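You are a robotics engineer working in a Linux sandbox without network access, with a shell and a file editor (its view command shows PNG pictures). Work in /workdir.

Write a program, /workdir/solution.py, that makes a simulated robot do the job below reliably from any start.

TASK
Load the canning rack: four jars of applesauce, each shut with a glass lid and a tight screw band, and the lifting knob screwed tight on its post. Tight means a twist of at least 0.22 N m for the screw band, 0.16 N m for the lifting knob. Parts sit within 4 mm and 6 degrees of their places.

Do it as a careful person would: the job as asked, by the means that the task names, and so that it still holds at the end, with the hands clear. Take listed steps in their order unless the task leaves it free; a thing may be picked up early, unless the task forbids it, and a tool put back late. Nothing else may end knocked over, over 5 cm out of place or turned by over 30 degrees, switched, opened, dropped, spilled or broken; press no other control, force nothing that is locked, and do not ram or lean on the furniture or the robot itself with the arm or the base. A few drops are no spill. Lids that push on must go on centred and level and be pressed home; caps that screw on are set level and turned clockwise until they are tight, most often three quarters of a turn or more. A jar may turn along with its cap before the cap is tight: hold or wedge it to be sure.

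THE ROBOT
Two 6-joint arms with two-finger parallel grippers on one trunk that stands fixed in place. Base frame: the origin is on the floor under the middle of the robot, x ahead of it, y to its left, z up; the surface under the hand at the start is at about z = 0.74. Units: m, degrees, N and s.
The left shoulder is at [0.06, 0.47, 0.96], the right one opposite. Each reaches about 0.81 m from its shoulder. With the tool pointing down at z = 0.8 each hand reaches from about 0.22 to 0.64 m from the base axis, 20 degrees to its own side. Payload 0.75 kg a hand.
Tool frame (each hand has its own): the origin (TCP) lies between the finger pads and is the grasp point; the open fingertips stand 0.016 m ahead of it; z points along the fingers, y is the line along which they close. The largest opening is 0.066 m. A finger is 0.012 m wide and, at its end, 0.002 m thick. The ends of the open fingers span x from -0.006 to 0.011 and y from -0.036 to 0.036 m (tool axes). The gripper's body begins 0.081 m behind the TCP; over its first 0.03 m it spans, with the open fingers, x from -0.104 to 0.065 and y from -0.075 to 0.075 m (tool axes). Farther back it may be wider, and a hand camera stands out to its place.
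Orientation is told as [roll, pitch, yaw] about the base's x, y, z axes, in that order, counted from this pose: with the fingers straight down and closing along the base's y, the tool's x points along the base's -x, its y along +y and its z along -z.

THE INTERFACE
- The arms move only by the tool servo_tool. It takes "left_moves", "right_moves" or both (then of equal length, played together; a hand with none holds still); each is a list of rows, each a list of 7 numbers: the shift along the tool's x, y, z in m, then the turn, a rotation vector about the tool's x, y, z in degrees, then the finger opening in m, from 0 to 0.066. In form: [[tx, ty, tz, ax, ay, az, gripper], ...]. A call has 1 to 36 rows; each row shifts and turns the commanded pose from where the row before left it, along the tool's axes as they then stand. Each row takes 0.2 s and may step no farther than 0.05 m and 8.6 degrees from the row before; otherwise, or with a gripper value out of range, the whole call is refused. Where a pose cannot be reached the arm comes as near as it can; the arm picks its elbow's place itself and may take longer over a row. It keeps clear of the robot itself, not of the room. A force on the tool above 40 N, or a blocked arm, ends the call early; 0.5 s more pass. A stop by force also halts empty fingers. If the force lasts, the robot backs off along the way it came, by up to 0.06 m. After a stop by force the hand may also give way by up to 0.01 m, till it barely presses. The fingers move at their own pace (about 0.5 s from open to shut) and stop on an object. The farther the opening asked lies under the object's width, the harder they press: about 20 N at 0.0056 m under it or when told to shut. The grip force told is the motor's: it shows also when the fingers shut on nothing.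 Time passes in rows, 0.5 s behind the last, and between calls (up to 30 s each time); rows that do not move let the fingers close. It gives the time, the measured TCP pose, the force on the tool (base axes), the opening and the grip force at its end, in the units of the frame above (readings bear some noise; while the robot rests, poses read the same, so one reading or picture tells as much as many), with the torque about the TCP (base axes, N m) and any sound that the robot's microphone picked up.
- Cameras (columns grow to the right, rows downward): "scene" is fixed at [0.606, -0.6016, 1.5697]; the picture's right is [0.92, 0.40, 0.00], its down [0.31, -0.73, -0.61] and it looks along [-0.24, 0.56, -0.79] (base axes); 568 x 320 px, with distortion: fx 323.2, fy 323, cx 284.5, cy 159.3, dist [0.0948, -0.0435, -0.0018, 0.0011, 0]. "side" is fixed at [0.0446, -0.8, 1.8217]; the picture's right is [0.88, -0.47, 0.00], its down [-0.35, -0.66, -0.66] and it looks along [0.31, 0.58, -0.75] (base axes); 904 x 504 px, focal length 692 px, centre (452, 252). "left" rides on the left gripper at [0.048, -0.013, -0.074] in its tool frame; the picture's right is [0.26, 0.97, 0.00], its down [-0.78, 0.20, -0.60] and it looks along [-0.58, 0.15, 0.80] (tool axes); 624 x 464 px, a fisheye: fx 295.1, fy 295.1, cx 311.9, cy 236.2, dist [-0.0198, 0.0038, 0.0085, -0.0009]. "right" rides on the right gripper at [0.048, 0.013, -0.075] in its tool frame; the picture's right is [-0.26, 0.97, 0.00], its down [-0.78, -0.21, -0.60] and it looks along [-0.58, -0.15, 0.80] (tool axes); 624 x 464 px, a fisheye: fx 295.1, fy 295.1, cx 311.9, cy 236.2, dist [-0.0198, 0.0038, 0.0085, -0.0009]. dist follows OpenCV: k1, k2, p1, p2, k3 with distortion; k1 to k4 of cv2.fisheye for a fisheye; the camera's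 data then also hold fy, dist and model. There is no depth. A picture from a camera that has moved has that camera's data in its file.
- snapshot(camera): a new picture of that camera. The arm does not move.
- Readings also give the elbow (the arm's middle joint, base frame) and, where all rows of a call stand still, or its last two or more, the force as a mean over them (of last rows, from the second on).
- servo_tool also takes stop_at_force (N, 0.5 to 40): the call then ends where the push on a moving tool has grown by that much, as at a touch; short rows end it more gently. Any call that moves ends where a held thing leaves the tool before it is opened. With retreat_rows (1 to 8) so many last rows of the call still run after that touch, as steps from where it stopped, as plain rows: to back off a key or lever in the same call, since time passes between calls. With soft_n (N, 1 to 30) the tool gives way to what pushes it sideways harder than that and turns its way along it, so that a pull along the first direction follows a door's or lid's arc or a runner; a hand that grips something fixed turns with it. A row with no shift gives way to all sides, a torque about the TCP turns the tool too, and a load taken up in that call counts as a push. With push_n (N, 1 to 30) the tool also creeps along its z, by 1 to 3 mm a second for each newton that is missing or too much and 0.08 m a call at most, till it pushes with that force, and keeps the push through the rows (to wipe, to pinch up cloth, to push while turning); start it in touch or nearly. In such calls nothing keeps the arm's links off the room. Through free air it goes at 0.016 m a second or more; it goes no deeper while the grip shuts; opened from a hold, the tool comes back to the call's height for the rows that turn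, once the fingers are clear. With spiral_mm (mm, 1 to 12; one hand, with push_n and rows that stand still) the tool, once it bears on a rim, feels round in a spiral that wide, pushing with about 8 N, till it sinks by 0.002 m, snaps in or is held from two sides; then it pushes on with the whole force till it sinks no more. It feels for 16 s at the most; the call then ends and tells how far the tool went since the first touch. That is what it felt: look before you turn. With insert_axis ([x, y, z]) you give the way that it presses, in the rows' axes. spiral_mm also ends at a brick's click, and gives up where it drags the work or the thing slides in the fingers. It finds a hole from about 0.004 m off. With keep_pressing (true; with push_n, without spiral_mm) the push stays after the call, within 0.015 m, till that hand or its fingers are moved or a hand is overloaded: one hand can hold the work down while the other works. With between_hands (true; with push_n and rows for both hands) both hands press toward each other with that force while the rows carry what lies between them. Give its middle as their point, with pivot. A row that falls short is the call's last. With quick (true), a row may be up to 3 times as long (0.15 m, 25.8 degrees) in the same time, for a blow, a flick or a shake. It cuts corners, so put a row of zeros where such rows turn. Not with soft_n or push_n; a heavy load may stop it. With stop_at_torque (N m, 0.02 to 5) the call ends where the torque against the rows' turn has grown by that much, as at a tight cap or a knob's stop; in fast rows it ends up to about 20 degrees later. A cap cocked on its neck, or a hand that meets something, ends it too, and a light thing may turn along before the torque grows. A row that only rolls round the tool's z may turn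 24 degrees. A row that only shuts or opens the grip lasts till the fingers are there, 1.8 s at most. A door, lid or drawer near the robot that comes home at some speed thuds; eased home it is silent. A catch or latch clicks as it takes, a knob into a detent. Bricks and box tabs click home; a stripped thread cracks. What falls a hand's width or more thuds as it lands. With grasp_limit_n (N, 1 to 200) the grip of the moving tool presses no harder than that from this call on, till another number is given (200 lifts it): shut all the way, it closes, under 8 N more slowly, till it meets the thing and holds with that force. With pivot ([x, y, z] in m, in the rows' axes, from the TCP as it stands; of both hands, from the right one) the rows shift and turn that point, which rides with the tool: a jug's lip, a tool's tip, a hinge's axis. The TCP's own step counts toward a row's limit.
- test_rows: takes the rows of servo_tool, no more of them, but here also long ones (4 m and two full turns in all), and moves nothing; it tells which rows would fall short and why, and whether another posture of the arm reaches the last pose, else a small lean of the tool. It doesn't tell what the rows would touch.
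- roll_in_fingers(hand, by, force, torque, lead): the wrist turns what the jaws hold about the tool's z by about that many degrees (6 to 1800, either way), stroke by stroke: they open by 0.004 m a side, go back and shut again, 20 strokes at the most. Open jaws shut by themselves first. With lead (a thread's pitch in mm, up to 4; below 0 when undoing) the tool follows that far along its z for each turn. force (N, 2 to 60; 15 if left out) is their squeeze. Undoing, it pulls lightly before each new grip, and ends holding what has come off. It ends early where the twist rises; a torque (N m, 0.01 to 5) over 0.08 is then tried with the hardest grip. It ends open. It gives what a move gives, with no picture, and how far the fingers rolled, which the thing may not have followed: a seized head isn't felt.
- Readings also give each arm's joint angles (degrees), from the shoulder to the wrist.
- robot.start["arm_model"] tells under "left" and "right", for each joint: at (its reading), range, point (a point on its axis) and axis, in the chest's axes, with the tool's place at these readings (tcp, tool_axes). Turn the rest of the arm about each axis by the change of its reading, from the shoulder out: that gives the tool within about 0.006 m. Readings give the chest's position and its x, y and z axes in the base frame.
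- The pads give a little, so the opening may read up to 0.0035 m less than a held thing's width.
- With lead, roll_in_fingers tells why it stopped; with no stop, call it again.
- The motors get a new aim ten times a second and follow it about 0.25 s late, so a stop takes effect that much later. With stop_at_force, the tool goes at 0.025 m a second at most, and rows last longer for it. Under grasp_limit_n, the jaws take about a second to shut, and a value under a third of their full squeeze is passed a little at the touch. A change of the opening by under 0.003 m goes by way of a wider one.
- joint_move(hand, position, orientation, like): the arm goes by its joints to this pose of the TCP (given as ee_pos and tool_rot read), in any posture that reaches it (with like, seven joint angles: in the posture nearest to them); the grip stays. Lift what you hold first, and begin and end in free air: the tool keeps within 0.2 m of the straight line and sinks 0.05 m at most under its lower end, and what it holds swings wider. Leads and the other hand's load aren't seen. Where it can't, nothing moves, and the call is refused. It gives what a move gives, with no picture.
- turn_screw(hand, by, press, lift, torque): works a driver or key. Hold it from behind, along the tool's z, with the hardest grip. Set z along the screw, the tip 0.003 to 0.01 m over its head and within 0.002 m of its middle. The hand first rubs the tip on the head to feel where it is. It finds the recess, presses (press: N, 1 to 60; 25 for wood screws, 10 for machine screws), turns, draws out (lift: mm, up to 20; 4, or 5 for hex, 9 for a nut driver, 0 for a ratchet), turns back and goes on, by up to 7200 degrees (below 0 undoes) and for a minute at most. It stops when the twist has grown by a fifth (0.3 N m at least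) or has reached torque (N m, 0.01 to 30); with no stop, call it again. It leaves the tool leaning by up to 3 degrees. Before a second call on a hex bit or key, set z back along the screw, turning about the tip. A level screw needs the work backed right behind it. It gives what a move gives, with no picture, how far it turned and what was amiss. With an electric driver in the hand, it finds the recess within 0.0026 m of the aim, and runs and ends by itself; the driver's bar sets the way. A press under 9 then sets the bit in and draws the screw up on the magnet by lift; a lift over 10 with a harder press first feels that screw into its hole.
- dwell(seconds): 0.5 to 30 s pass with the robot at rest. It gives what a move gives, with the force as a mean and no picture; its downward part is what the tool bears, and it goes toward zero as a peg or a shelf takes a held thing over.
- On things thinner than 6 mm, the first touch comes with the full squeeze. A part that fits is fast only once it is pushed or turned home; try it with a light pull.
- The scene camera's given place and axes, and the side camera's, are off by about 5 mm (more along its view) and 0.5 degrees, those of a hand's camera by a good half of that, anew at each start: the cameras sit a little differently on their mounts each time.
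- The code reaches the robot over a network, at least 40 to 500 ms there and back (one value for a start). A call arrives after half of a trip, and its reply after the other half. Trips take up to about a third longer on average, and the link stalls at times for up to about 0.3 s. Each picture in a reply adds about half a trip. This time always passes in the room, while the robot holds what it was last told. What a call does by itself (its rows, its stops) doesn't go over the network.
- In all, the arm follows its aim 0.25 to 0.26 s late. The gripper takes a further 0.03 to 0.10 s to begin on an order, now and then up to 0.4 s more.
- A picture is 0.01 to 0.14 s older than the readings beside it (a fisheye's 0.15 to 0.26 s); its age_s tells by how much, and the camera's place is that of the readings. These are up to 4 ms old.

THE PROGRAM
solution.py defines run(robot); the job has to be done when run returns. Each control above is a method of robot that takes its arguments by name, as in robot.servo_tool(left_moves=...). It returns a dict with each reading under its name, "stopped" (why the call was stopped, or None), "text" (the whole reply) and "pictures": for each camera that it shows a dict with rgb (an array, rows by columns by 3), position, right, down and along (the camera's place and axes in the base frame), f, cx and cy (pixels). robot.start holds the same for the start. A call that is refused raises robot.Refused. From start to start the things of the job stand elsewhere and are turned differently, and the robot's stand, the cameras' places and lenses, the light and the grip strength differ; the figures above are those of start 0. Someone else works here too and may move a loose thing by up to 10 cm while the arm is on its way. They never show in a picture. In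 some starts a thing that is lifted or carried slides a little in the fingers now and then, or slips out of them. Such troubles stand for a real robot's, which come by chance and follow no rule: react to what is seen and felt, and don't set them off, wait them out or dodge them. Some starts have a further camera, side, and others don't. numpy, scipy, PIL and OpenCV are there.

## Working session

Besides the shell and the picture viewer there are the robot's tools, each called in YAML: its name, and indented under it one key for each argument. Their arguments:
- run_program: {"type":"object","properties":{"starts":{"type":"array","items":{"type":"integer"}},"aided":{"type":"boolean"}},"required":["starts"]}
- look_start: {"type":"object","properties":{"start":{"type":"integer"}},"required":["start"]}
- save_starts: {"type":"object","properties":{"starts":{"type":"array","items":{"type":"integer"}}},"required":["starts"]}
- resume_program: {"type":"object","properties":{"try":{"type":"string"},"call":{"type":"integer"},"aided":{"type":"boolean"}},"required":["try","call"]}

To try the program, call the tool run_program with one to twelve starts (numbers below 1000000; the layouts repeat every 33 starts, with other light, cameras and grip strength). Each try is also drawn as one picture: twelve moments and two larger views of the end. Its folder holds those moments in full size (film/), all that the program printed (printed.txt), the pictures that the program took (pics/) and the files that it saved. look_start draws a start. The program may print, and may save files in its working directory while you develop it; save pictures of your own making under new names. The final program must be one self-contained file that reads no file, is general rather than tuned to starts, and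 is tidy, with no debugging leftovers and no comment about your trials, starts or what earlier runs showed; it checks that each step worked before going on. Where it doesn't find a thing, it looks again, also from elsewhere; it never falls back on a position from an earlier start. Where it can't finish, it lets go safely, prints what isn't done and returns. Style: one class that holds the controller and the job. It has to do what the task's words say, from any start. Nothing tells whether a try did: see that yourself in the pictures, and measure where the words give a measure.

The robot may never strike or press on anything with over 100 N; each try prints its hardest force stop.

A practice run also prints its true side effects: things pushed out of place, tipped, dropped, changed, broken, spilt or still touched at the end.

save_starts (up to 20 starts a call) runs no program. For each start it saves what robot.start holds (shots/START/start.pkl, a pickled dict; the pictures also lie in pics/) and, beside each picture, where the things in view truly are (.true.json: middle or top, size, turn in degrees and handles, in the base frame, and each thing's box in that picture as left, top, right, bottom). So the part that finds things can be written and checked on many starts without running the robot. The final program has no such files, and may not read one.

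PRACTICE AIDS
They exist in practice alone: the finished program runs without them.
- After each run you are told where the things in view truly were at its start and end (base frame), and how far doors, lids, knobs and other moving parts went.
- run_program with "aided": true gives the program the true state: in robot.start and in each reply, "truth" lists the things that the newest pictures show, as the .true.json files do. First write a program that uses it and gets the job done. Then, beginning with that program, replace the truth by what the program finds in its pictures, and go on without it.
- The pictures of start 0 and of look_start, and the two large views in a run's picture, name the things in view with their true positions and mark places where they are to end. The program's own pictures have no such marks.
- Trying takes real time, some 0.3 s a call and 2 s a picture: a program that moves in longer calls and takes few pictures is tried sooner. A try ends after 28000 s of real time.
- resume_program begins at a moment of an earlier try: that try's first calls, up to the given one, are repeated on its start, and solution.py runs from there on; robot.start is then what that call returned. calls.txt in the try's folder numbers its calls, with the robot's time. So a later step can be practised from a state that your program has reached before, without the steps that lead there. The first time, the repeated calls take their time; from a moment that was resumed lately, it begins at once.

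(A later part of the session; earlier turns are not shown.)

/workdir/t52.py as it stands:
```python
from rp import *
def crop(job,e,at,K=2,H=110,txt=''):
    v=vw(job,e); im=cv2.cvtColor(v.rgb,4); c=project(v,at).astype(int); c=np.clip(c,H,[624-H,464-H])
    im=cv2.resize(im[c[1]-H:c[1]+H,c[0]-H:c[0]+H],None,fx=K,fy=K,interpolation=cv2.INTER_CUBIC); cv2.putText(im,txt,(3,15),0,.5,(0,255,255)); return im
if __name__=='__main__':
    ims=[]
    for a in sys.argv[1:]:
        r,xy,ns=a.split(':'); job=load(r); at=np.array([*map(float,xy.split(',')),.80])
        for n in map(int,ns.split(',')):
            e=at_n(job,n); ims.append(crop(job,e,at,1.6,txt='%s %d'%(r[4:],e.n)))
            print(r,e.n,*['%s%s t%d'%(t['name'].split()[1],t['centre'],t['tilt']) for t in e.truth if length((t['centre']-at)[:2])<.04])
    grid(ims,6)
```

run_program:
  starts: [45,58,36,46,51,60,62,64,68,69,72,77]
  aided: true

```text
start 45: the program ran to its end; ended at 419 s after 177 calls; force stops 0; side effects: none; picture: runs/033_start45/film.png
truly, at the start (base frame, m): canning rack middle [0.516, 0.031, 0.798], turned -85.0 degrees; preserving jar middle [0.317, 0.091, 0.774], turned 43.0 degrees; glass lid middle [0.364, -0.241, 0.746], turned 126.0 degrees; preserving jar middle [0.415, 0.248, 0.774], turned 141.0 degrees; glass lid middle [0.469, -0.167, 0.754], turned 90.0 degrees; preserving jar middle [0.556, 0.212, 0.774], turned -92.0 degrees; glass lid middle [0.547, -0.167, 0.754], turned 90.0 degrees; preserving jar middle [0.593, 0.288, 0.774], turned -98.0 degrees; glass lid middle [0.625, -0.167, 0.754], turned 90.0 degrees; screw band middle [0.339, -0.351, 0.75], turned -2.0 degrees; screw band middle [0.453, -0.268, 0.75], turned 73.0 degrees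; screw band middle [0.591, -0.25, 0.75], turned -89.0 degrees; screw band middle [0.733, -0.346, 0.75], turned 126.0 degrees; lifting knob middle [0.333, -0.083, 0.757], turned -67.0 degrees; gear head middle [0.448, -0.385, 0.766], turned -90.0 degrees; motor unit middle [0.558, -0.38, 0.8], turned -90.0 degrees
truly, at the end (base frame, m): canning rack middle [0.516, 0.031, 0.798], turned -85.0 degrees; preserving jar middle [0.34, -0.02, 0.774], turned 39.0 degrees; glass lid middle [0.364, -0.241, 0.746], turned 126.0 degrees; preserving jar middle [0.415, 0.248, 0.774], turned 141.0 degrees; glass lid middle [0.34, -0.02, 0.809], turned 131.0 degrees; preserving jar middle [0.556, 0.212, 0.774], turned -92.0 degrees; glass lid middle [0.547, -0.167, 0.754], turned 90.0 degrees; preserving jar middle [0.593, 0.288, 0.774], turned -98.0 degrees; glass lid middle [0.625, -0.167, 0.754], turned 90.0 degrees; screw band middle [0.339, -0.351, 0.75], turned -2.0 degrees; screw band middle [0.34, -0.02, 0.808], turned 114.0 degrees; screw band middle [0.591, -0.25, 0.75], turned -89.0 degrees; screw band middle [0.733, -0.346, 0.75], turned 126.0 degrees; lifting knob middle [0.333, -0.083, 0.757], turned -67.0 degrees; mashing paddle middle [0.405, -0.468, 0.757], turned 110.0 degrees; gear head middle [0.448, -0.385, 0.766], turned -90.0 degrees
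END [] calls 177 troubles 0

start 58: the program ran to its end; ended at 483 s after 194 calls; force stops 0; side effects: none; picture: runs/033_start58/film.png
truly, at the start (base frame, m): canning rack middle [0.518, -0.002, 0.798], turned -86.0 degrees; preserving jar middle [0.49, 0.168, 0.774], turned 73.0 degrees; glass lid middle [0.321, -0.163, 0.746], turned -125.0 degrees; preserving jar middle [0.379, 0.24, 0.774], turned -84.0 degrees; glass lid middle [0.731, -0.31, 0.746], turned 96.0 degrees; preserving jar middle [0.59, 0.183, 0.774], turned -77.0 degrees; glass lid middle [0.547, -0.167, 0.754], turned 90.0 degrees; preserving jar middle [0.587, 0.269, 0.774], turned -78.0 degrees; glass lid middle [0.645, -0.163, 0.754], turned -61.0 degrees; screw band middle [0.437, -0.272, 0.75], turned 131.0 degrees; screw band middle [0.35, 0.019, 0.75], turned 140.0 degrees; screw band middle [0.528, -0.278, 0.75], turned 108.0 degrees; screw band middle [0.609, -0.25, 0.75], turned 90.0 degrees; lifting knob middle [0.343, 0.151, 0.757], turned 151.0 degrees; lid board middle [0.508, -0.167, 0.744], turned 90.0 degrees; gear head middle [0.448, -0.385, 0.766], turned -90.0 degrees
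truly, at the end (base frame, m): canning rack middle [0.518, -0.002, 0.798], turned -86.0 degrees; preserving jar middle [0.349, -0.052, 0.774], turned 64.0 degrees; glass lid middle [0.349, -0.051, 0.809], turned -108.0 degrees; preserving jar middle [0.379, 0.24, 0.774], turned -84.0 degrees; glass lid middle [0.731, -0.31, 0.746], turned 96.0 degrees; preserving jar middle [0.59, 0.183, 0.774], turned -77.0 degrees; glass lid middle [0.547, -0.167, 0.754], turned 90.0 degrees; preserving jar middle [0.587, 0.269, 0.774], turned -78.0 degrees; glass lid middle [0.645, -0.163, 0.754], turned -61.0 degrees; screw band middle [0.349, -0.052, 0.808], turned 24.0 degrees; screw band middle [0.35, 0.019, 0.75], turned 140.0 degrees; screw band middle [0.528, -0.278, 0.75], turned 108.0 degrees; screw band middle [0.609, -0.25, 0.75], turned 90.0 degrees; lifting knob middle [0.343, 0.151, 0.757], turned 151.0 degrees; mashing paddle middle [0.405, -0.468, 0.757], turned 110.0 degrees; gear head middle [0.448, -0.385, 0.766], turned -90.0 degrees
END [] calls 194 troubles 0

start 36: the program ran to its end; ended at 542 s after 228 calls; force stops 0; side effects: none; picture: runs/033_start36/film.png
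truly, at the start (base frame, m): canning rack middle [0.484, 0.056, 0.798], turned -97.0 degrees; preserving jar middle [0.429, 0.323, 0.774], turned 13.0 degrees; glass lid middle [0.297, -0.083, 0.751], turned 150.0 degrees; preserving jar middle [0.325, 0.277, 0.774], turned 32.0 degrees; glass lid middle [0.32, 0.024, 0.746], turned -4.0 degrees; preserving jar middle [0.531, 0.228, 0.774], turned -173.0 degrees; glass lid middle [0.705, -0.236, 0.746], turned 96.0 degrees; preserving jar middle [0.545, 0.328, 0.774], turned 140.0 degrees; glass lid middle [0.575, -0.117, 0.754], turned 90.0 degrees; screw band middle [0.336, -0.201, 0.75], turned 78.0 degrees; screw band middle [0.315, -0.322, 0.75], turned 105.0 degrees; screw band middle [0.431, -0.253, 0.75], turned 177.0 degrees; screw band middle [0.582, -0.228, 0.75], turned 147.0 degrees; lifting knob middle [0.44, 0.222, 0.757], turned -128.0 degrees; lid board middle [0.458, -0.117, 0.744], turned 90.0 degrees; motor unit middle [0.508, -0.33, 0.8], turned -90.0 degrees
truly, at the end (base frame, m): canning rack middle [0.484, 0.056, 0.798], turned -97.0 degrees; preserving jar middle [0.429, 0.323, 0.774], turned 13.0 degrees; glass lid middle [0.297, -0.083, 0.751], turned 150.0 degrees; preserving jar middle [0.279, -0.032, 0.774], turned -9.0 degrees; glass lid middle [0.28, -0.032, 0.809], turned 8.0 degrees; preserving jar middle [0.531, 0.228, 0.774], turned -173.0 degrees; glass lid middle [0.705, -0.236, 0.746], turned 96.0 degrees; preserving jar middle [0.545, 0.328, 0.774], turned 140.0 degrees; glass lid middle [0.575, -0.117, 0.754], turned 90.0 degrees; screw band middle [0.279, -0.032, 0.808], turned -45.0 degrees; screw band middle [0.315, -0.322, 0.75], turned 105.0 degrees; screw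 band middle [0.431, -0.253, 0.75], turned 177.0 degrees; screw band middle [0.582, -0.228, 0.75], turned 147.0 degrees; lifting knob middle [0.44, 0.222, 0.757], turned -128.0 degrees; mashing paddle middle [0.356, -0.418, 0.757], turned 110.0 degrees; gear head middle [0.398, -0.335, 0.766], turned -90.0 degrees
END [] calls 228 troubles 1

start 46: the program ran to its end; ended at 693 s after 263 calls; force stops 0; side effects: none; picture: runs/033_start46/film.png
truly, at the start (base frame, m): canning rack middle [0.451, -0.038, 0.798], turned -90.0 degrees; preserving jar middle [0.373, 0.125, 0.774], turned 121.0 degrees; glass lid middle [0.297, -0.118, 0.746], turned -88.0 degrees; preserving jar middle [0.341, 0.215, 0.774], turned -175.0 degrees; glass lid middle [0.31, -0.248, 0.754], turned 8.0 degrees; preserving jar middle [0.511, 0.125, 0.774], turned -167.0 degrees; glass lid middle [0.687, -0.297, 0.746], turned -142.0 degrees; preserving jar middle [0.517, 0.221, 0.774], turned -39.0 degrees; glass lid middle [0.524, -0.24, 0.754], turned -28.0 degrees; screw band middle [0.319, -0.358, 0.75], turned -82.0 degrees; screw band middle [0.401, -0.341, 0.75], turned -2.0 degrees; screw band middle [0.485, -0.343, 0.75], turned 0.0 degrees; screw band middle [0.593, -0.325, 0.75], turned 85.0 degrees; lifting knob middle [0.288, 0.05, 0.757], turned 157.0 degrees; lid board middle [0.437, -0.232, 0.744], turned 89.0 degrees; motor unit middle [0.508, -0.43, 0.8], turned -90.0 degrees
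truly, at the end (base frame, m): canning rack middle [0.451, -0.038, 0.798], turned -90.0 degrees; preserving jar middle [0.289, -0.022, 0.774], turned 108.0 degrees; glass lid middle [0.297, -0.118, 0.746], turned -88.0 degrees; preserving jar middle [0.341, 0.215, 0.774], turned -175.0 degrees; glass lid middle [0.289, -0.021, 0.809], turned 33.0 degrees; preserving jar middle [0.511, 0.125, 0.774], turned -167.0 degrees; glass lid middle [0.687, -0.297, 0.746], turned -142.0 degrees; preserving jar middle [0.517, 0.221, 0.774], turned -39.0 degrees; glass lid middle [0.524, -0.24, 0.754], turned -28.0 degrees; screw band middle [0.289, -0.022, 0.808], turned -168.0 degrees; screw band middle [0.401, -0.341, 0.75], turned -2.0 degrees; screw band middle [0.485, -0.343, 0.75], turned 0.0 degrees; screw band middle [0.339, 0.104, 0.75], turned 143.0 degrees; lifting knob middle [0.288, 0.05, 0.757], turned 157.0 degrees; gear head middle [0.398, -0.435, 0.766], turned -90.0 degrees; mashing paddle middle [0.355, -0.518, 0.757], turned 110.0 degrees
END [] calls 263 troubles 1

start 51: the program ran to its end; ended at 567 s after 235 calls; force stops 0; side effects: none; picture: runs/033_start51/film.png
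truly, at the start (base frame, m): canning rack middle [0.471, -0.042, 0.798], turned -91.0 degrees; preserving jar middle [0.362, 0.12, 0.774], turned 103.0 degrees; glass lid middle [0.311, -0.129, 0.746], turned -112.0 degrees; preserving jar middle [0.325, 0.218, 0.774], turned 24.0 degrees; glass lid middle [0.311, -0.386, 0.746], turned 103.0 degrees; preserving jar middle [0.472, 0.118, 0.774], turned -116.0 degrees; glass lid middle [0.497, -0.217, 0.754], turned 90.0 degrees; preserving jar middle [0.473, 0.206, 0.774], turned 5.0 degrees; glass lid middle [0.595, -0.212, 0.754], turned -116.0 degrees; screw band middle [0.296, -0.303, 0.75], turned -18.0 degrees; screw band middle [0.398, -0.323, 0.75], turned 173.0 degrees; screw band middle [0.56, -0.301, 0.75], turned 77.0 degrees; screw band middle [0.675, -0.311, 0.75], turned -76.0 degrees; lifting knob middle [0.294, -0.009, 0.757], turned 62.0 degrees; motor unit middle [0.508, -0.43, 0.8], turned -90.0 degrees; gear head middle [0.398, -0.435, 0.766], turned -90.0 degrees
truly, at the end (base frame, m): canning rack middle [0.471, -0.042, 0.798], turned -91.0 degrees; preserving jar middle [0.327, -0.07, 0.774], turned 139.0 degrees; glass lid middle [0.319, -0.137, 0.746], turned -118.0 degrees; preserving jar middle [0.325, 0.218, 0.774], turned 24.0 degrees; glass lid middle [0.311, -0.386, 0.746], turned 103.0 degrees; preserving jar middle [0.472, 0.118, 0.774], turned -116.0 degrees; glass lid middle [0.327, -0.071, 0.809], turned 157.0 degrees; preserving jar middle [0.473, 0.206, 0.774], turned 5.0 degrees; glass lid middle [0.595, -0.212, 0.754], turned -116.0 degrees; screw band middle [0.296, -0.303, 0.75], turned -18.0 degrees; screw band middle [0.398, -0.323, 0.75], turned 173.0 degrees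; screw band middle [0.327, -0.07, 0.808], turned 150.0 degrees; screw band middle [0.675, -0.311, 0.75], turned -76.0 degrees; lifting knob middle [0.294, -0.009, 0.757], turned 62.0 degrees; gear head middle [0.398, -0.435, 0.766], turned -90.0 degrees; mashing paddle middle [0.355, -0.518, 0.757], turned 110.0 degrees
END [] calls 235 troubles 2

start 60: the program ran to its end; ended at 444 s after 181 calls; force stops 0; side effects: none; picture: runs/033_start60/film.png
truly, at the start (base frame, m): canning rack middle [0.498, 0.116, 0.798], turned -91.0 degrees; preserving jar middle [0.457, 0.274, 0.774], turned 108.0 degrees; glass lid middle [0.396, -0.154, 0.746], turned -106.0 degrees; preserving jar middle [0.321, 0.336, 0.774], turned 108.0 degrees; glass lid middle [0.299, 0.029, 0.746], turned 55.0 degrees; preserving jar middle [0.428, 0.365, 0.774], turned 24.0 degrees; glass lid middle [0.657, -0.254, 0.746], turned -9.0 degrees; preserving jar middle [0.574, 0.313, 0.774], turned 171.0 degrees; glass lid middle [0.39, -0.072, 0.754], turned 22.0 degrees; screw band middle [0.3, -0.209, 0.75], turned 83.0 degrees; screw band middle [0.296, 0.144, 0.75], turned 72.0 degrees; screw band middle [0.48, -0.17, 0.75], turned 95.0 degrees; screw band middle [0.616, -0.182, 0.75], turned 90.0 degrees; lifting knob middle [0.313, 0.227, 0.757], turned -158.0 degrees; gear head middle [0.398, -0.285, 0.766], turned -90.0 degrees; lid board middle [0.458, -0.067, 0.744], turned 90.0 degrees
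truly, at the end (base frame, m): canning rack middle [0.498, 0.116, 0.798], turned -91.0 degrees; preserving jar middle [0.28, -0.127, 0.774], turned 91.0 degrees; glass lid middle [0.28, -0.128, 0.809], turned -71.0 degrees; preserving jar middle [0.321, 0.336, 0.774], turned 108.0 degrees; glass lid middle [0.299, 0.029, 0.746], turned 55.0 degrees; preserving jar middle [0.428, 0.365, 0.774], turned 24.0 degrees; glass lid middle [0.657, -0.254, 0.746], turned -9.0 degrees; preserving jar middle [0.574, 0.313, 0.774], turned 171.0 degrees; glass lid middle [0.39, -0.072, 0.754], turned 22.0 degrees; screw band middle [0.3, -0.209, 0.75], turned 83.0 degrees; screw band middle [0.296, 0.144, 0.75], turned 72.0 degrees; screw band middle [0.28, -0.127, 0.808], turned 8.0 degrees; screw band middle [0.616, -0.182, 0.75], turned 90.0 degrees; lifting knob middle [0.313, 0.227, 0.757], turned -158.0 degrees; drive rod middle [0.323, -0.575, 0.787], turned 90.0 degrees; mashing paddle middle [0.355, -0.368, 0.757], turned 110.0 degrees
END [] calls 181 troubles 0

start 62: the program ran to its end; ended at 516 s after 224 calls; force stops 0; side effects: none; picture: runs/033_start62/film.png
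truly, at the start (base frame, m): canning rack middle [0.511, -0.029, 0.798], turned -81.0 degrees; preserving jar middle [0.598, 0.196, 0.774], turned 125.0 degrees; glass lid middle [0.287, -0.213, 0.754], turned 91.0 degrees; preserving jar middle [0.292, 0.216, 0.774], turned -79.0 degrees; glass lid middle [0.393, -0.299, 0.746], turned -91.0 degrees; preserving jar middle [0.387, 0.193, 0.774], turned -61.0 degrees; glass lid middle [0.667, -0.329, 0.746], turned 88.0 degrees; preserving jar middle [0.486, 0.19, 0.774], turned 107.0 degrees; glass lid middle [0.544, -0.235, 0.754], turned 5.0 degrees; screw band middle [0.287, -0.3, 0.75], turned 98.0 degrees; screw band middle [0.496, -0.354, 0.75], turned 94.0 degrees; screw band middle [0.32, -0.418, 0.75], turned -118.0 degrees; screw band middle [0.584, -0.377, 0.75], turned -160.0 degrees; lifting knob middle [0.316, 0.097, 0.757], turned -172.0 degrees; lid board middle [0.404, -0.21, 0.744], turned 91.0 degrees
truly, at the end (base frame, m): canning rack middle [0.511, -0.029, 0.798], turned -81.0 degrees; preserving jar middle [0.598, 0.196, 0.774], turned 125.0 degrees; glass lid middle [0.287, -0.213, 0.754], turned 91.0 degrees; preserving jar middle [0.29, 0.009, 0.774], turned -89.0 degrees; glass lid middle [0.393, -0.299, 0.746], turned -91.0 degrees; preserving jar middle [0.387, 0.193, 0.774], turned -61.0 degrees; glass lid middle [0.667, -0.329, 0.746], turned 88.0 degrees; preserving jar middle [0.486, 0.19, 0.774], turned 107.0 degrees; glass lid middle [0.29, 0.01, 0.809], turned 48.0 degrees; screw band middle [0.29, 0.009, 0.808], turned 71.0 degrees; screw band middle [0.496, -0.354, 0.75], turned 94.0 degrees; screw band middle [0.32, -0.418, 0.75], turned -118.0 degrees; screw band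 middle [0.584, -0.377, 0.75], turned -160.0 degrees; lifting knob middle [0.316, 0.097, 0.757], turned -172.0 degrees; gear head middle [0.398, -0.435, 0.766], turned -90.0 degrees; mashing paddle middle [0.356, -0.518, 0.757], turned 110.0 degrees
END [] calls 224 troubles 1

start 64: the program ran to its end; ended at 461 s after 173 calls; force stops 0; side effects: none; picture: runs/033_start64/film.png
truly, at the start (base frame, m): canning rack middle [0.485, 0.042, 0.798], turned -88.0 degrees; preserving jar middle [0.479, 0.233, 0.774], turned 93.0 degrees; glass lid middle [0.327, 0.027, 0.746], turned -161.0 degrees; preserving jar middle [0.351, 0.27, 0.774], turned -90.0 degrees; glass lid middle [0.311, -0.134, 0.754], turned 84.0 degrees; preserving jar middle [0.597, 0.232, 0.774], turned 57.0 degrees; glass lid middle [0.497, -0.117, 0.754], turned 90.0 degrees; preserving jar middle [0.325, 0.123, 0.774], turned -163.0 degrees; glass lid middle [0.6, -0.159, 0.752], turned 31.0 degrees; screw band middle [0.304, -0.291, 0.75], turned 157.0 degrees; screw band middle [0.323, -0.204, 0.75], turned -178.0 degrees; screw band middle [0.488, -0.227, 0.75], turned 83.0 degrees; screw band middle [0.627, -0.27, 0.75], turned -132.0 degrees; lifting knob middle [0.28, 0.234, 0.757], turned -111.0 degrees; gear head middle [0.398, -0.335, 0.766], turned -90.0 degrees; motor unit middle [0.508, -0.33, 0.8], turned -90.0 degrees
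truly, at the end (base frame, m): canning rack middle [0.485, 0.042, 0.798], turned -88.0 degrees; preserving jar middle [0.479, 0.233, 0.774], turned 93.0 degrees; glass lid middle [0.327, 0.027, 0.746], turned -161.0 degrees; preserving jar middle [0.351, 0.27, 0.774], turned -90.0 degrees; glass lid middle [0.311, -0.134, 0.754], turned 84.0 degrees; preserving jar middle [0.597, 0.232, 0.774], turned 57.0 degrees; glass lid middle [0.293, -0.044, 0.809], turned 114.0 degrees; preserving jar middle [0.292, -0.045, 0.774], turned -164.0 degrees; glass lid middle [0.6, -0.159, 0.752], turned 31.0 degrees; screw band middle [0.304, -0.291, 0.75], turned 157.0 degrees; screw band middle [0.292, -0.045, 0.808], turned 79.0 degrees; screw band middle [0.488, -0.227, 0.75], turned 83.0 degrees; screw band middle [0.627, -0.27, 0.75], turned -132.0 degrees; lifting knob middle [0.28, 0.234, 0.757], turned -111.0 degrees; mashing paddle middle [0.355, -0.418, 0.757], turned 110.0 degrees; gear head middle [0.398, -0.335, 0.766], turned -90.0 degrees
END [] calls 173 troubles 0

start 68: the program ran to its end; ended at 484 s after 193 calls; force stops 0; side effects: none; picture: runs/033_start68/film.png
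truly, at the start (base frame, m): canning rack middle [0.523, -0.024, 0.798], turned -86.0 degrees; preserving jar middle [0.436, 0.146, 0.774], turned 70.0 degrees; glass lid middle [0.323, -0.235, 0.754], turned 134.0 degrees; preserving jar middle [0.345, 0.229, 0.774], turned 63.0 degrees; glass lid middle [0.441, -0.243, 0.754], turned -91.0 degrees; preserving jar middle [0.346, 0.084, 0.774], turned -63.0 degrees; glass lid middle [0.503, -0.223, 0.754], turned 90.0 degrees; preserving jar middle [0.53, 0.161, 0.774], turned -168.0 degrees; glass lid middle [0.605, -0.27, 0.751], turned 84.0 degrees; screw band middle [0.304, -0.096, 0.75], turned 155.0 degrees; screw band middle [0.431, -0.338, 0.75], turned 151.0 degrees; screw band middle [0.303, -0.346, 0.75], turned 153.0 degrees; screw band middle [0.698, -0.291, 0.75], turned -24.0 degrees; lifting knob middle [0.298, -0.011, 0.757], turned 109.0 degrees; lid board middle [0.464, -0.223, 0.744], turned 90.0 degrees; gear head middle [0.398, -0.435, 0.766], turned -90.0 degrees
truly, at the end (base frame, m): canning rack middle [0.522, -0.061, 0.798], turned -86.0 degrees; preserving jar middle [0.436, 0.146, 0.774], turned 70.0 degrees; glass lid middle [0.323, -0.235, 0.754], turned 134.0 degrees; preserving jar middle [0.345, 0.229, 0.774], turned 63.0 degrees; glass lid middle [0.441, -0.243, 0.754], turned -91.0 degrees; preserving jar middle [0.365, -0.005, 0.774], turned -47.0 degrees; glass lid middle [0.365, -0.004, 0.809], turned 129.0 degrees; preserving jar middle [0.53, 0.161, 0.774], turned -168.0 degrees; glass lid middle [0.605, -0.27, 0.751], turned 84.0 degrees; screw band middle [0.365, -0.005, 0.808], turned 69.0 degrees; screw band middle [0.431, -0.338, 0.75], turned 151.0 degrees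; screw band middle [0.303, -0.346, 0.75], turned 153.0 degrees; screw band middle [0.698, -0.291, 0.75], turned -24.0 degrees; lifting knob middle [0.298, -0.011, 0.757], turned 109.0 degrees; gear head middle [0.398, -0.435, 0.766], turned -90.0 degrees; mashing paddle middle [0.355, -0.518, 0.757], turned 110.0 degrees
END [] calls 193 troubles 0

start 69: the program ran to its end; ended at 523 s after 191 calls; force stops 0; side effects: none; picture: runs/033_start69/film.png
truly, at the start (base frame, m): canning rack middle [0.484, 0.056, 0.798], turned -97.0 degrees; preserving jar middle [0.429, 0.323, 0.774], turned 13.0 degrees; glass lid middle [0.296, -0.083, 0.751], turned 150.0 degrees; preserving jar middle [0.325, 0.277, 0.774], turned 32.0 degrees; glass lid middle [0.32, 0.024, 0.746], turned -4.0 degrees; preserving jar middle [0.531, 0.227, 0.774], turned -173.0 degrees; glass lid middle [0.705, -0.237, 0.746], turned 96.0 degrees; preserving jar middle [0.545, 0.327, 0.774], turned 140.0 degrees; glass lid middle [0.575, -0.117, 0.754], turned 90.0 degrees; screw band middle [0.336, -0.201, 0.75], turned 78.0 degrees; screw band middle [0.315, -0.322, 0.75], turned 105.0 degrees; screw band middle [0.431, -0.253, 0.75], turned 177.0 degrees; screw band middle [0.582, -0.228, 0.75], turned 147.0 degrees; lifting knob middle [0.44, 0.222, 0.757], turned -128.0 degrees; lid board middle [0.458, -0.117, 0.744], turned 90.0 degrees; gear head middle [0.398, -0.335, 0.766], turned -90.0 degrees
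truly, at the end (base frame, m): canning rack middle [0.484, 0.056, 0.798], turned -97.0 degrees; preserving jar middle [0.429, 0.323, 0.774], turned 13.0 degrees; glass lid middle [0.296, -0.083, 0.751], turned 150.0 degrees; preserving jar middle [0.269, -0.025, 0.774], turned -8.0 degrees; glass lid middle [0.269, -0.026, 0.809], turned 9.0 degrees; preserving jar middle [0.531, 0.227, 0.774], turned -173.0 degrees; glass lid middle [0.705, -0.237, 0.746], turned 96.0 degrees; preserving jar middle [0.545, 0.327, 0.774], turned 140.0 degrees; glass lid middle [0.575, -0.117, 0.754], turned 90.0 degrees; screw band middle [0.269, -0.025, 0.808], turned -9.0 degrees; screw band middle [0.315, -0.322, 0.75], turned 105.0 degrees; screw band middle [0.431, -0.253, 0.75], turned 177.0 degrees; screw band middle [0.582, -0.228, 0.75], turned 147.0 degrees; lifting knob middle [0.44, 0.222, 0.757], turned -128.0 degrees; mashing paddle middle [0.355, -0.418, 0.757], turned 110.0 degrees; gear head middle [0.398, -0.335, 0.766], turned -90.0 degrees
END [] calls 191 troubles 0

start 72: the program ran to its end; ended at 662 s after 256 calls; force stops 0; side effects: none; picture: runs/033_start72/film.png
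truly, at the start (base frame, m): canning rack middle [0.523, 0.019, 0.798], turned -92.0 degrees; preserving jar middle [0.33, 0.23, 0.774], turned -49.0 degrees; glass lid middle [0.367, 0.01, 0.746], turned 127.0 degrees; preserving jar middle [0.473, 0.182, 0.774], turned -85.0 degrees; glass lid middle [0.42, -0.2, 0.754], turned -25.0 degrees; preserving jar middle [0.557, 0.179, 0.774], turned -103.0 degrees; glass lid middle [0.344, -0.069, 0.746], turned 101.0 degrees; preserving jar middle [0.644, 0.211, 0.774], turned 30.0 degrees; glass lid middle [0.569, -0.192, 0.754], turned -3.0 degrees; screw band middle [0.376, -0.293, 0.75], turned -72.0 degrees; screw band middle [0.638, -0.311, 0.75], turned -164.0 degrees; screw band middle [0.463, -0.287, 0.75], turned -168.0 degrees; screw band middle [0.552, -0.303, 0.75], turned 2.0 degrees; lifting knob middle [0.34, 0.131, 0.757], turned 71.0 degrees; motor unit middle [0.558, -0.38, 0.8], turned -90.0 degrees; gear head middle [0.448, -0.385, 0.766], turned -90.0 degrees
truly, at the end (base frame, m): canning rack middle [0.523, 0.019, 0.798], turned -92.0 degrees; preserving jar middle [0.418, -0.087, 0.774], turned -37.0 degrees; glass lid middle [0.367, 0.01, 0.746], turned 127.0 degrees; preserving jar middle [0.473, 0.182, 0.774], turned -85.0 degrees; glass lid middle [0.419, -0.087, 0.809], turned -6.0 degrees; preserving jar middle [0.557, 0.179, 0.774], turned -103.0 degrees; glass lid middle [0.344, -0.069, 0.746], turned 101.0 degrees; preserving jar middle [0.644, 0.211, 0.774], turned 30.0 degrees; glass lid middle [0.569, -0.192, 0.754], turned -3.0 degrees; screw band middle [0.418, -0.087, 0.808], turned -153.0 degrees; screw band middle [0.638, -0.311, 0.75], turned -164.0 degrees; screw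 band middle [0.485, -0.334, 0.75], turned -173.0 degrees; screw band middle [0.552, -0.303, 0.75], turned 2.0 degrees; lifting knob middle [0.34, 0.131, 0.757], turned 71.0 degrees; mashing paddle middle [0.405, -0.468, 0.757], turned 110.0 degrees; gear head middle [0.448, -0.385, 0.766], turned -90.0 degrees
END [] calls 256 troubles 1

start 77: the program ran to its end; ended at 725 s after 284 calls; force stops 0; side effects: none; picture: runs/033_start77/film.png
truly, at the start (base frame, m): canning rack middle [0.501, 0.059, 0.798], turned -77.0 degrees; preserving jar middle [0.444, 0.242, 0.774], turned -176.0 degrees; glass lid middle [0.301, -0.109, 0.752], turned 0.0 degrees; preserving jar middle [0.441, 0.327, 0.774], turned 157.0 degrees; glass lid middle [0.577, -0.219, 0.746], turned 66.0 degrees; preserving jar middle [0.317, 0.239, 0.774], turned -56.0 degrees; glass lid middle [0.32, -0.3, 0.746], turned -81.0 degrees; preserving jar middle [0.59, 0.26, 0.774], turned 6.0 degrees; glass lid middle [0.374, -0.116, 0.754], turned 53.0 degrees; screw band middle [0.32, -0.201, 0.75], turned 80.0 degrees; screw band middle [0.294, 0.095, 0.75], turned 94.0 degrees; screw band middle [0.469, -0.209, 0.75], turned 19.0 degrees; screw band middle [0.683, -0.259, 0.75], turned -17.0 degrees; lifting knob middle [0.519, 0.228, 0.757], turned -13.0 degrees; lid board middle [0.458, -0.117, 0.744], turned 90.0 degrees; gear head middle [0.398, -0.335, 0.766], turned -90.0 degrees
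truly, at the end (base frame, m): canning rack middle [0.501, 0.059, 0.798], turned -77.0 degrees; preserving jar middle [0.444, 0.242, 0.774], turned -176.0 degrees; glass lid middle [0.295, 0.014, 0.809], turned 32.0 degrees; preserving jar middle [0.441, 0.327, 0.774], turned 157.0 degrees; glass lid middle [0.577, -0.219, 0.746], turned 66.0 degrees; preserving jar middle [0.296, 0.013, 0.774], turned -61.0 degrees; glass lid middle [0.32, -0.3, 0.746], turned -81.0 degrees; preserving jar middle [0.59, 0.26, 0.774], turned 6.0 degrees; glass lid middle [0.374, -0.116, 0.754], turned 54.0 degrees; screw band middle [0.32, -0.201, 0.75], turned 80.0 degrees; screw band middle [0.306, 0.113, 0.75], turned 81.0 degrees; screw band middle [0.296, 0.013, 0.808], turned -35.0 degrees; screw band middle [0.683, -0.259, 0.75], turned -17.0 degrees; lifting knob middle [0.519, 0.228, 0.757], turned -13.0 degrees; mashing paddle middle [0.355, -0.418, 0.757], turned 110.0 degrees; gear head middle [0.398, -0.335, 0.766], turned -90.0 degrees
END [] calls 284 troubles 2
```

```bash
cd /workdir; for s in 45 58 36 46 51 60 62 64 68 69 72 77; do echo "== $s"; awk '/square_lid/{print prev; c=14} c>0{c--; if(/grip/)g=g" "$5; if(/seen lidded/&&g!=""){print "   grips",g,$NF,$(NF-2),$(NF-1); g=""; c=0}} /seen lidded/{prev=$0} /TROUBLE|STOP|sits False/{print}' runs/033_start$s/ev.txt | sed 's/seen lidded.*tilt0//' | cut -c1-130; done
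```

```text
== 45
  82   195    lid[ 1 -3 38]/10
   grips  0.0464 0.0464 35]/0 0 0
 162   383   STOP stopped in row 28 (right hand): the torque grew by the amount asked; the commanded pose is now the measured on
== 58
  90   226    lid[ 3  5 39]/14
   grips  0.047 0.0463 35]/0 1 0
 179   447   STOP stopped in row 4 (right hand): the torque grew by the amount asked; the commanded pose is now the measured one
== 36
  83   208    lid[ 4 -2 39]/11
   grips  0.0462 0.0468 35]/0 lid[-1 1
 114   272   sits False band 1.00 [ 6.5 -0.5 14.1] lean37.6 err[-1.1 -0.8  0.4] tilt36
 117   277  TROUBLE the band has slipped in the fingers
 117   277    lid[ 0 -1 35]/0
   grips  0.047 0.0472 35]/0 1 0
 213   506   STOP stopped in row 4 (right hand): the torque grew by the amount asked; the commanded pose is now the measured one
== 46
 113   308    lid[ 0  1 35]/0
   grips  0.0471 0.0469 35]/0 0 1
 147   392   sits False band 1.00 [ 6.9 -0.4 15.8] lean25.0 err[-0.5 -1.5  0.8] tilt24
 150   398  TROUBLE the band has slipped in the fingers
 150   398    lid[ 0  1 35]/0
   grips  0.0471 0.0469 35]/0 0 0
 247   652   STOP stopped in row 36 (right hand): the torque grew by the amount asked; the commanded pose is now the measured on
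== 51
  84   210    lid[-1  0 35]/0
   grips  0.0473 0.0472 35]/0 0 0
 134   316  TROUBLE the right hand has missed the shut
 147   340  TROUBLE the banded is not where it was
 218   528   STOP stopped in row 36 (right hand): the torque grew by the amount asked; the commanded pose is now the measured on
== 60
  89   220    lid[ 0 -1 35]/0
   grips  0.047 0.0465 35]/0 0 0
 165   408   STOP stopped in row 34 (right hand): the torque grew by the amount asked; the commanded pose is now the measured on
== 62
  83   201    lid[ 0 -1 35]/0
   grips  0.0471 0.0469 35]/0 0 0
 115   267   sits False band 1.00 [ 7.3 -0.3 16.1] lean28.7 err[-2.  -0.2  1.3] tilt27
 118   272  TROUBLE the band has slipped in the fingers
 118   272    lid[ 0  0 35]/0
   grips  0.0472 0.0471 35]/0 0 1
 208   478   STOP stopped in row 36 (right hand): the torque grew by the amount asked; the commanded pose is now the measured on
== 64
  84   227    lid[ 0 -1 35]/0
   grips  0.047 0.0469 35]/0 1 0
 157   422   STOP stopped in row 34 (right hand): the torque grew by the amount asked; the commanded pose is now the measured on
== 68
  99   253    lid[ 0  1 35]/0
   grips  0.047 0.0468 35]/0 lid[-1 1
 177   445   STOP stopped in row 35 (right hand): the torque grew by the amount asked; the commanded pose is now the measured on
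== 69
  95   264    lid[-1  1 35]/0
   grips  0.0472 0.047 35]/0 0 0
 175   481   STOP stopped in row 36 (right hand): the torque grew by the amount asked; the commanded pose is now the measured on
== 72
 106   282    lid[ 0 -1 35]/0
   grips  0.0471 0.047 35]/0 lid[-1 0
 131   334  TROUBLE the band is not where it was
 122   314    lid[-1  0 35]/0
   grips  0.0467 0.0472 35]/0 0 0
 241   624   STOP stopped in row 36 (right hand): the torque grew by the amount asked; the commanded pose is now the measured on
== 77
  41   122  TROUBLE the jar is not where it was
 140   365    lid[ 0  0 35]/0
   grips  0.0471 0.0472 35]/0 0 0
 174   447   sits False band 1.00 [ 6.   0.5 17.2] lean25.4 err[-1.7  0.   1.1] tilt24
 177   453  TROUBLE the band has slipped in the fingers
 177   453    lid[ 0 -1 35]/0
   grips  0.0471 0.0472 35]/0 1 0
 268   684   STOP stopped in row 34 (right hand): the torque grew by the amount asked; the commanded pose is now the measured on
```

```bash
cd /workdir && f(){ echo "== $1"; awk -v a=$2 -v b=$3 '$1>=a && $1<=b' runs/033_start$1/ev.txt | cut -c1-190; }; f 51 108 200; python t52.py 033_start51:.28,-.06:119,123,126,129,141,143
```

```text
== 51
 108   260   grip r 0.0558 30.6
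 108   260   OFFSETS [-0.0031 -0.0057  0.    ] [ 0.0047 -0.0043  0.    ]
 110   265   inhand band 1.00 [ 4.6 -0.6 18.2] lean1.3 err[ 0.7  0.2 -1.6] tilt0
 110   265   seen lidded[ 0.272 -0.066  0.74 ] err[ 0.2 -0.3 -0.5] tilt0 lid[ 0  0 35]/0
 113   274   settle r [ 0.4  0.2 -0.5]
 115   279   lower r [0.6 1.4 2.2] F [-0.4, -3.2, 0.3]
 116   279   sits True band 0.97 [ 4.6 -0.8 16.3] lean7.3 err[ 0.3 -0.6  0.5] tilt20
 120   286   seen banded[ 0.269 -0.073  0.741] err[-1.8 -4.6  0.7] tilt0 lid[-1 -1 35]/0 band[-2 -3 41]/20
 120   286  screw_band banded[ 0.269 -0.073  0.741]
 123   290   seen banded[ 0.269 -0.073  0.742] err[-2.1 -4.5  2.1] tilt0 lid[-1 -1 35]/0 band[-2 -3 41]/20
 125   296   settle r [0.1 0.5 0.4]
 128   302   down r [-0.2 -0.6 -0.7] F [-2.3, -2.3, -0.8]
 129   304   grip r 0.0552 31.5
 130   308   roll r 320 q6 159 T 0.01 z0.8191 F [-1.0, -1.1, 1.1] 0.0552 False
 133   315   down r [-0.8 -1.4 -0.1] F [-2.0, -6.0, 0.2]
 134   316   grip r 0.0 24.8
 134   316  TROUBLE the right hand has missed the shut
 134   316  recover
 138   324   roll r 159 q6 0 T 0.0 z0.8560 F [0.1, -0.4, -1.0] 0.0659 False
 138   324  screw_band banded[ 0.269 -0.073  0.742]
 147   340   lose banded[ 0.269 -0.073  0.742]
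 147   340  TROUBLE the banded is not where it was
 147   340  recover
 151   347   roll r 15 q6 0 T 0.02 z0.9501 F [0.7, 1.2, -0.5] 0.0659 False
 151   347  survey
 185   417   errors ('left', array([ 1. , -0.7,  0.6, -2.3, -0.4, -1.5, -0.8,  0.3, -1.4,  0.1,  0.1])) ('right', array([ -0.6,  -0.6,   0.2,   2. ,  -2.7,  -0.7, -10.2,  -0.2,  -1.4,  -0. ,
 185   417   obstacles 376 rack [ 0.4711 -0.0419  0.74  ]
 185   417   jar[0.472 0.119 0.74 ]#19 jar[0.472 0.206 0.74 ]#13 lid[ 0.319 -0.136  0.74 ]#27 knob[ 0.294 -0.011  0.74 ]#21 jar[0.325 0.218 0.74 ]#11 lid[ 0.316 -0.384  0.743]#14 band[ 0.297
 185   417  screw_band banded[ 0.323 -0.072  0.74 ]
 190   444   seen banded[ 0.323 -0.072  0.74 ] err[ 0.3  0.1 -0. ] tilt0 lid[-1  0 35]/0 band[ 0  0 39]/0
 192   450   settle r [ 0.9 -0.5  0.2]
 195   457   down r [ 0.  -0.5 -0.3] F [-0.2, -1.3, -0.9]
 196   458   grip r 0.0546 31.0
 197   462   roll r 320 q6 159 T -0.01 z0.8189 F [-0.7, -0.9, 0.0] 0.0546 False
 200   469   down r [-0.4 -1.  -0.5] F [-0.7, -1.6, -0.8]
033_start51 120 jar[0.271, -0.068, 0.774] t0 lid[0.27, -0.069, 0.809] t0 band[0.269, -0.071, 0.815] t20
033_start51 123 jar[0.271, -0.068, 0.774] t0 lid[0.27, -0.069, 0.809] t0 band[0.269, -0.071, 0.815] t20
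033_start51 126 jar[0.271, -0.068, 0.774] t0 lid[0.27, -0.069, 0.809] t0 band[0.269, -0.071, 0.815] t20
033_start51 126 jar[0.271, -0.068, 0.774] t0 lid[0.27, -0.069, 0.809] t0 band[0.269, -0.071, 0.815] t20
033_start51 141
033_start51 143
```

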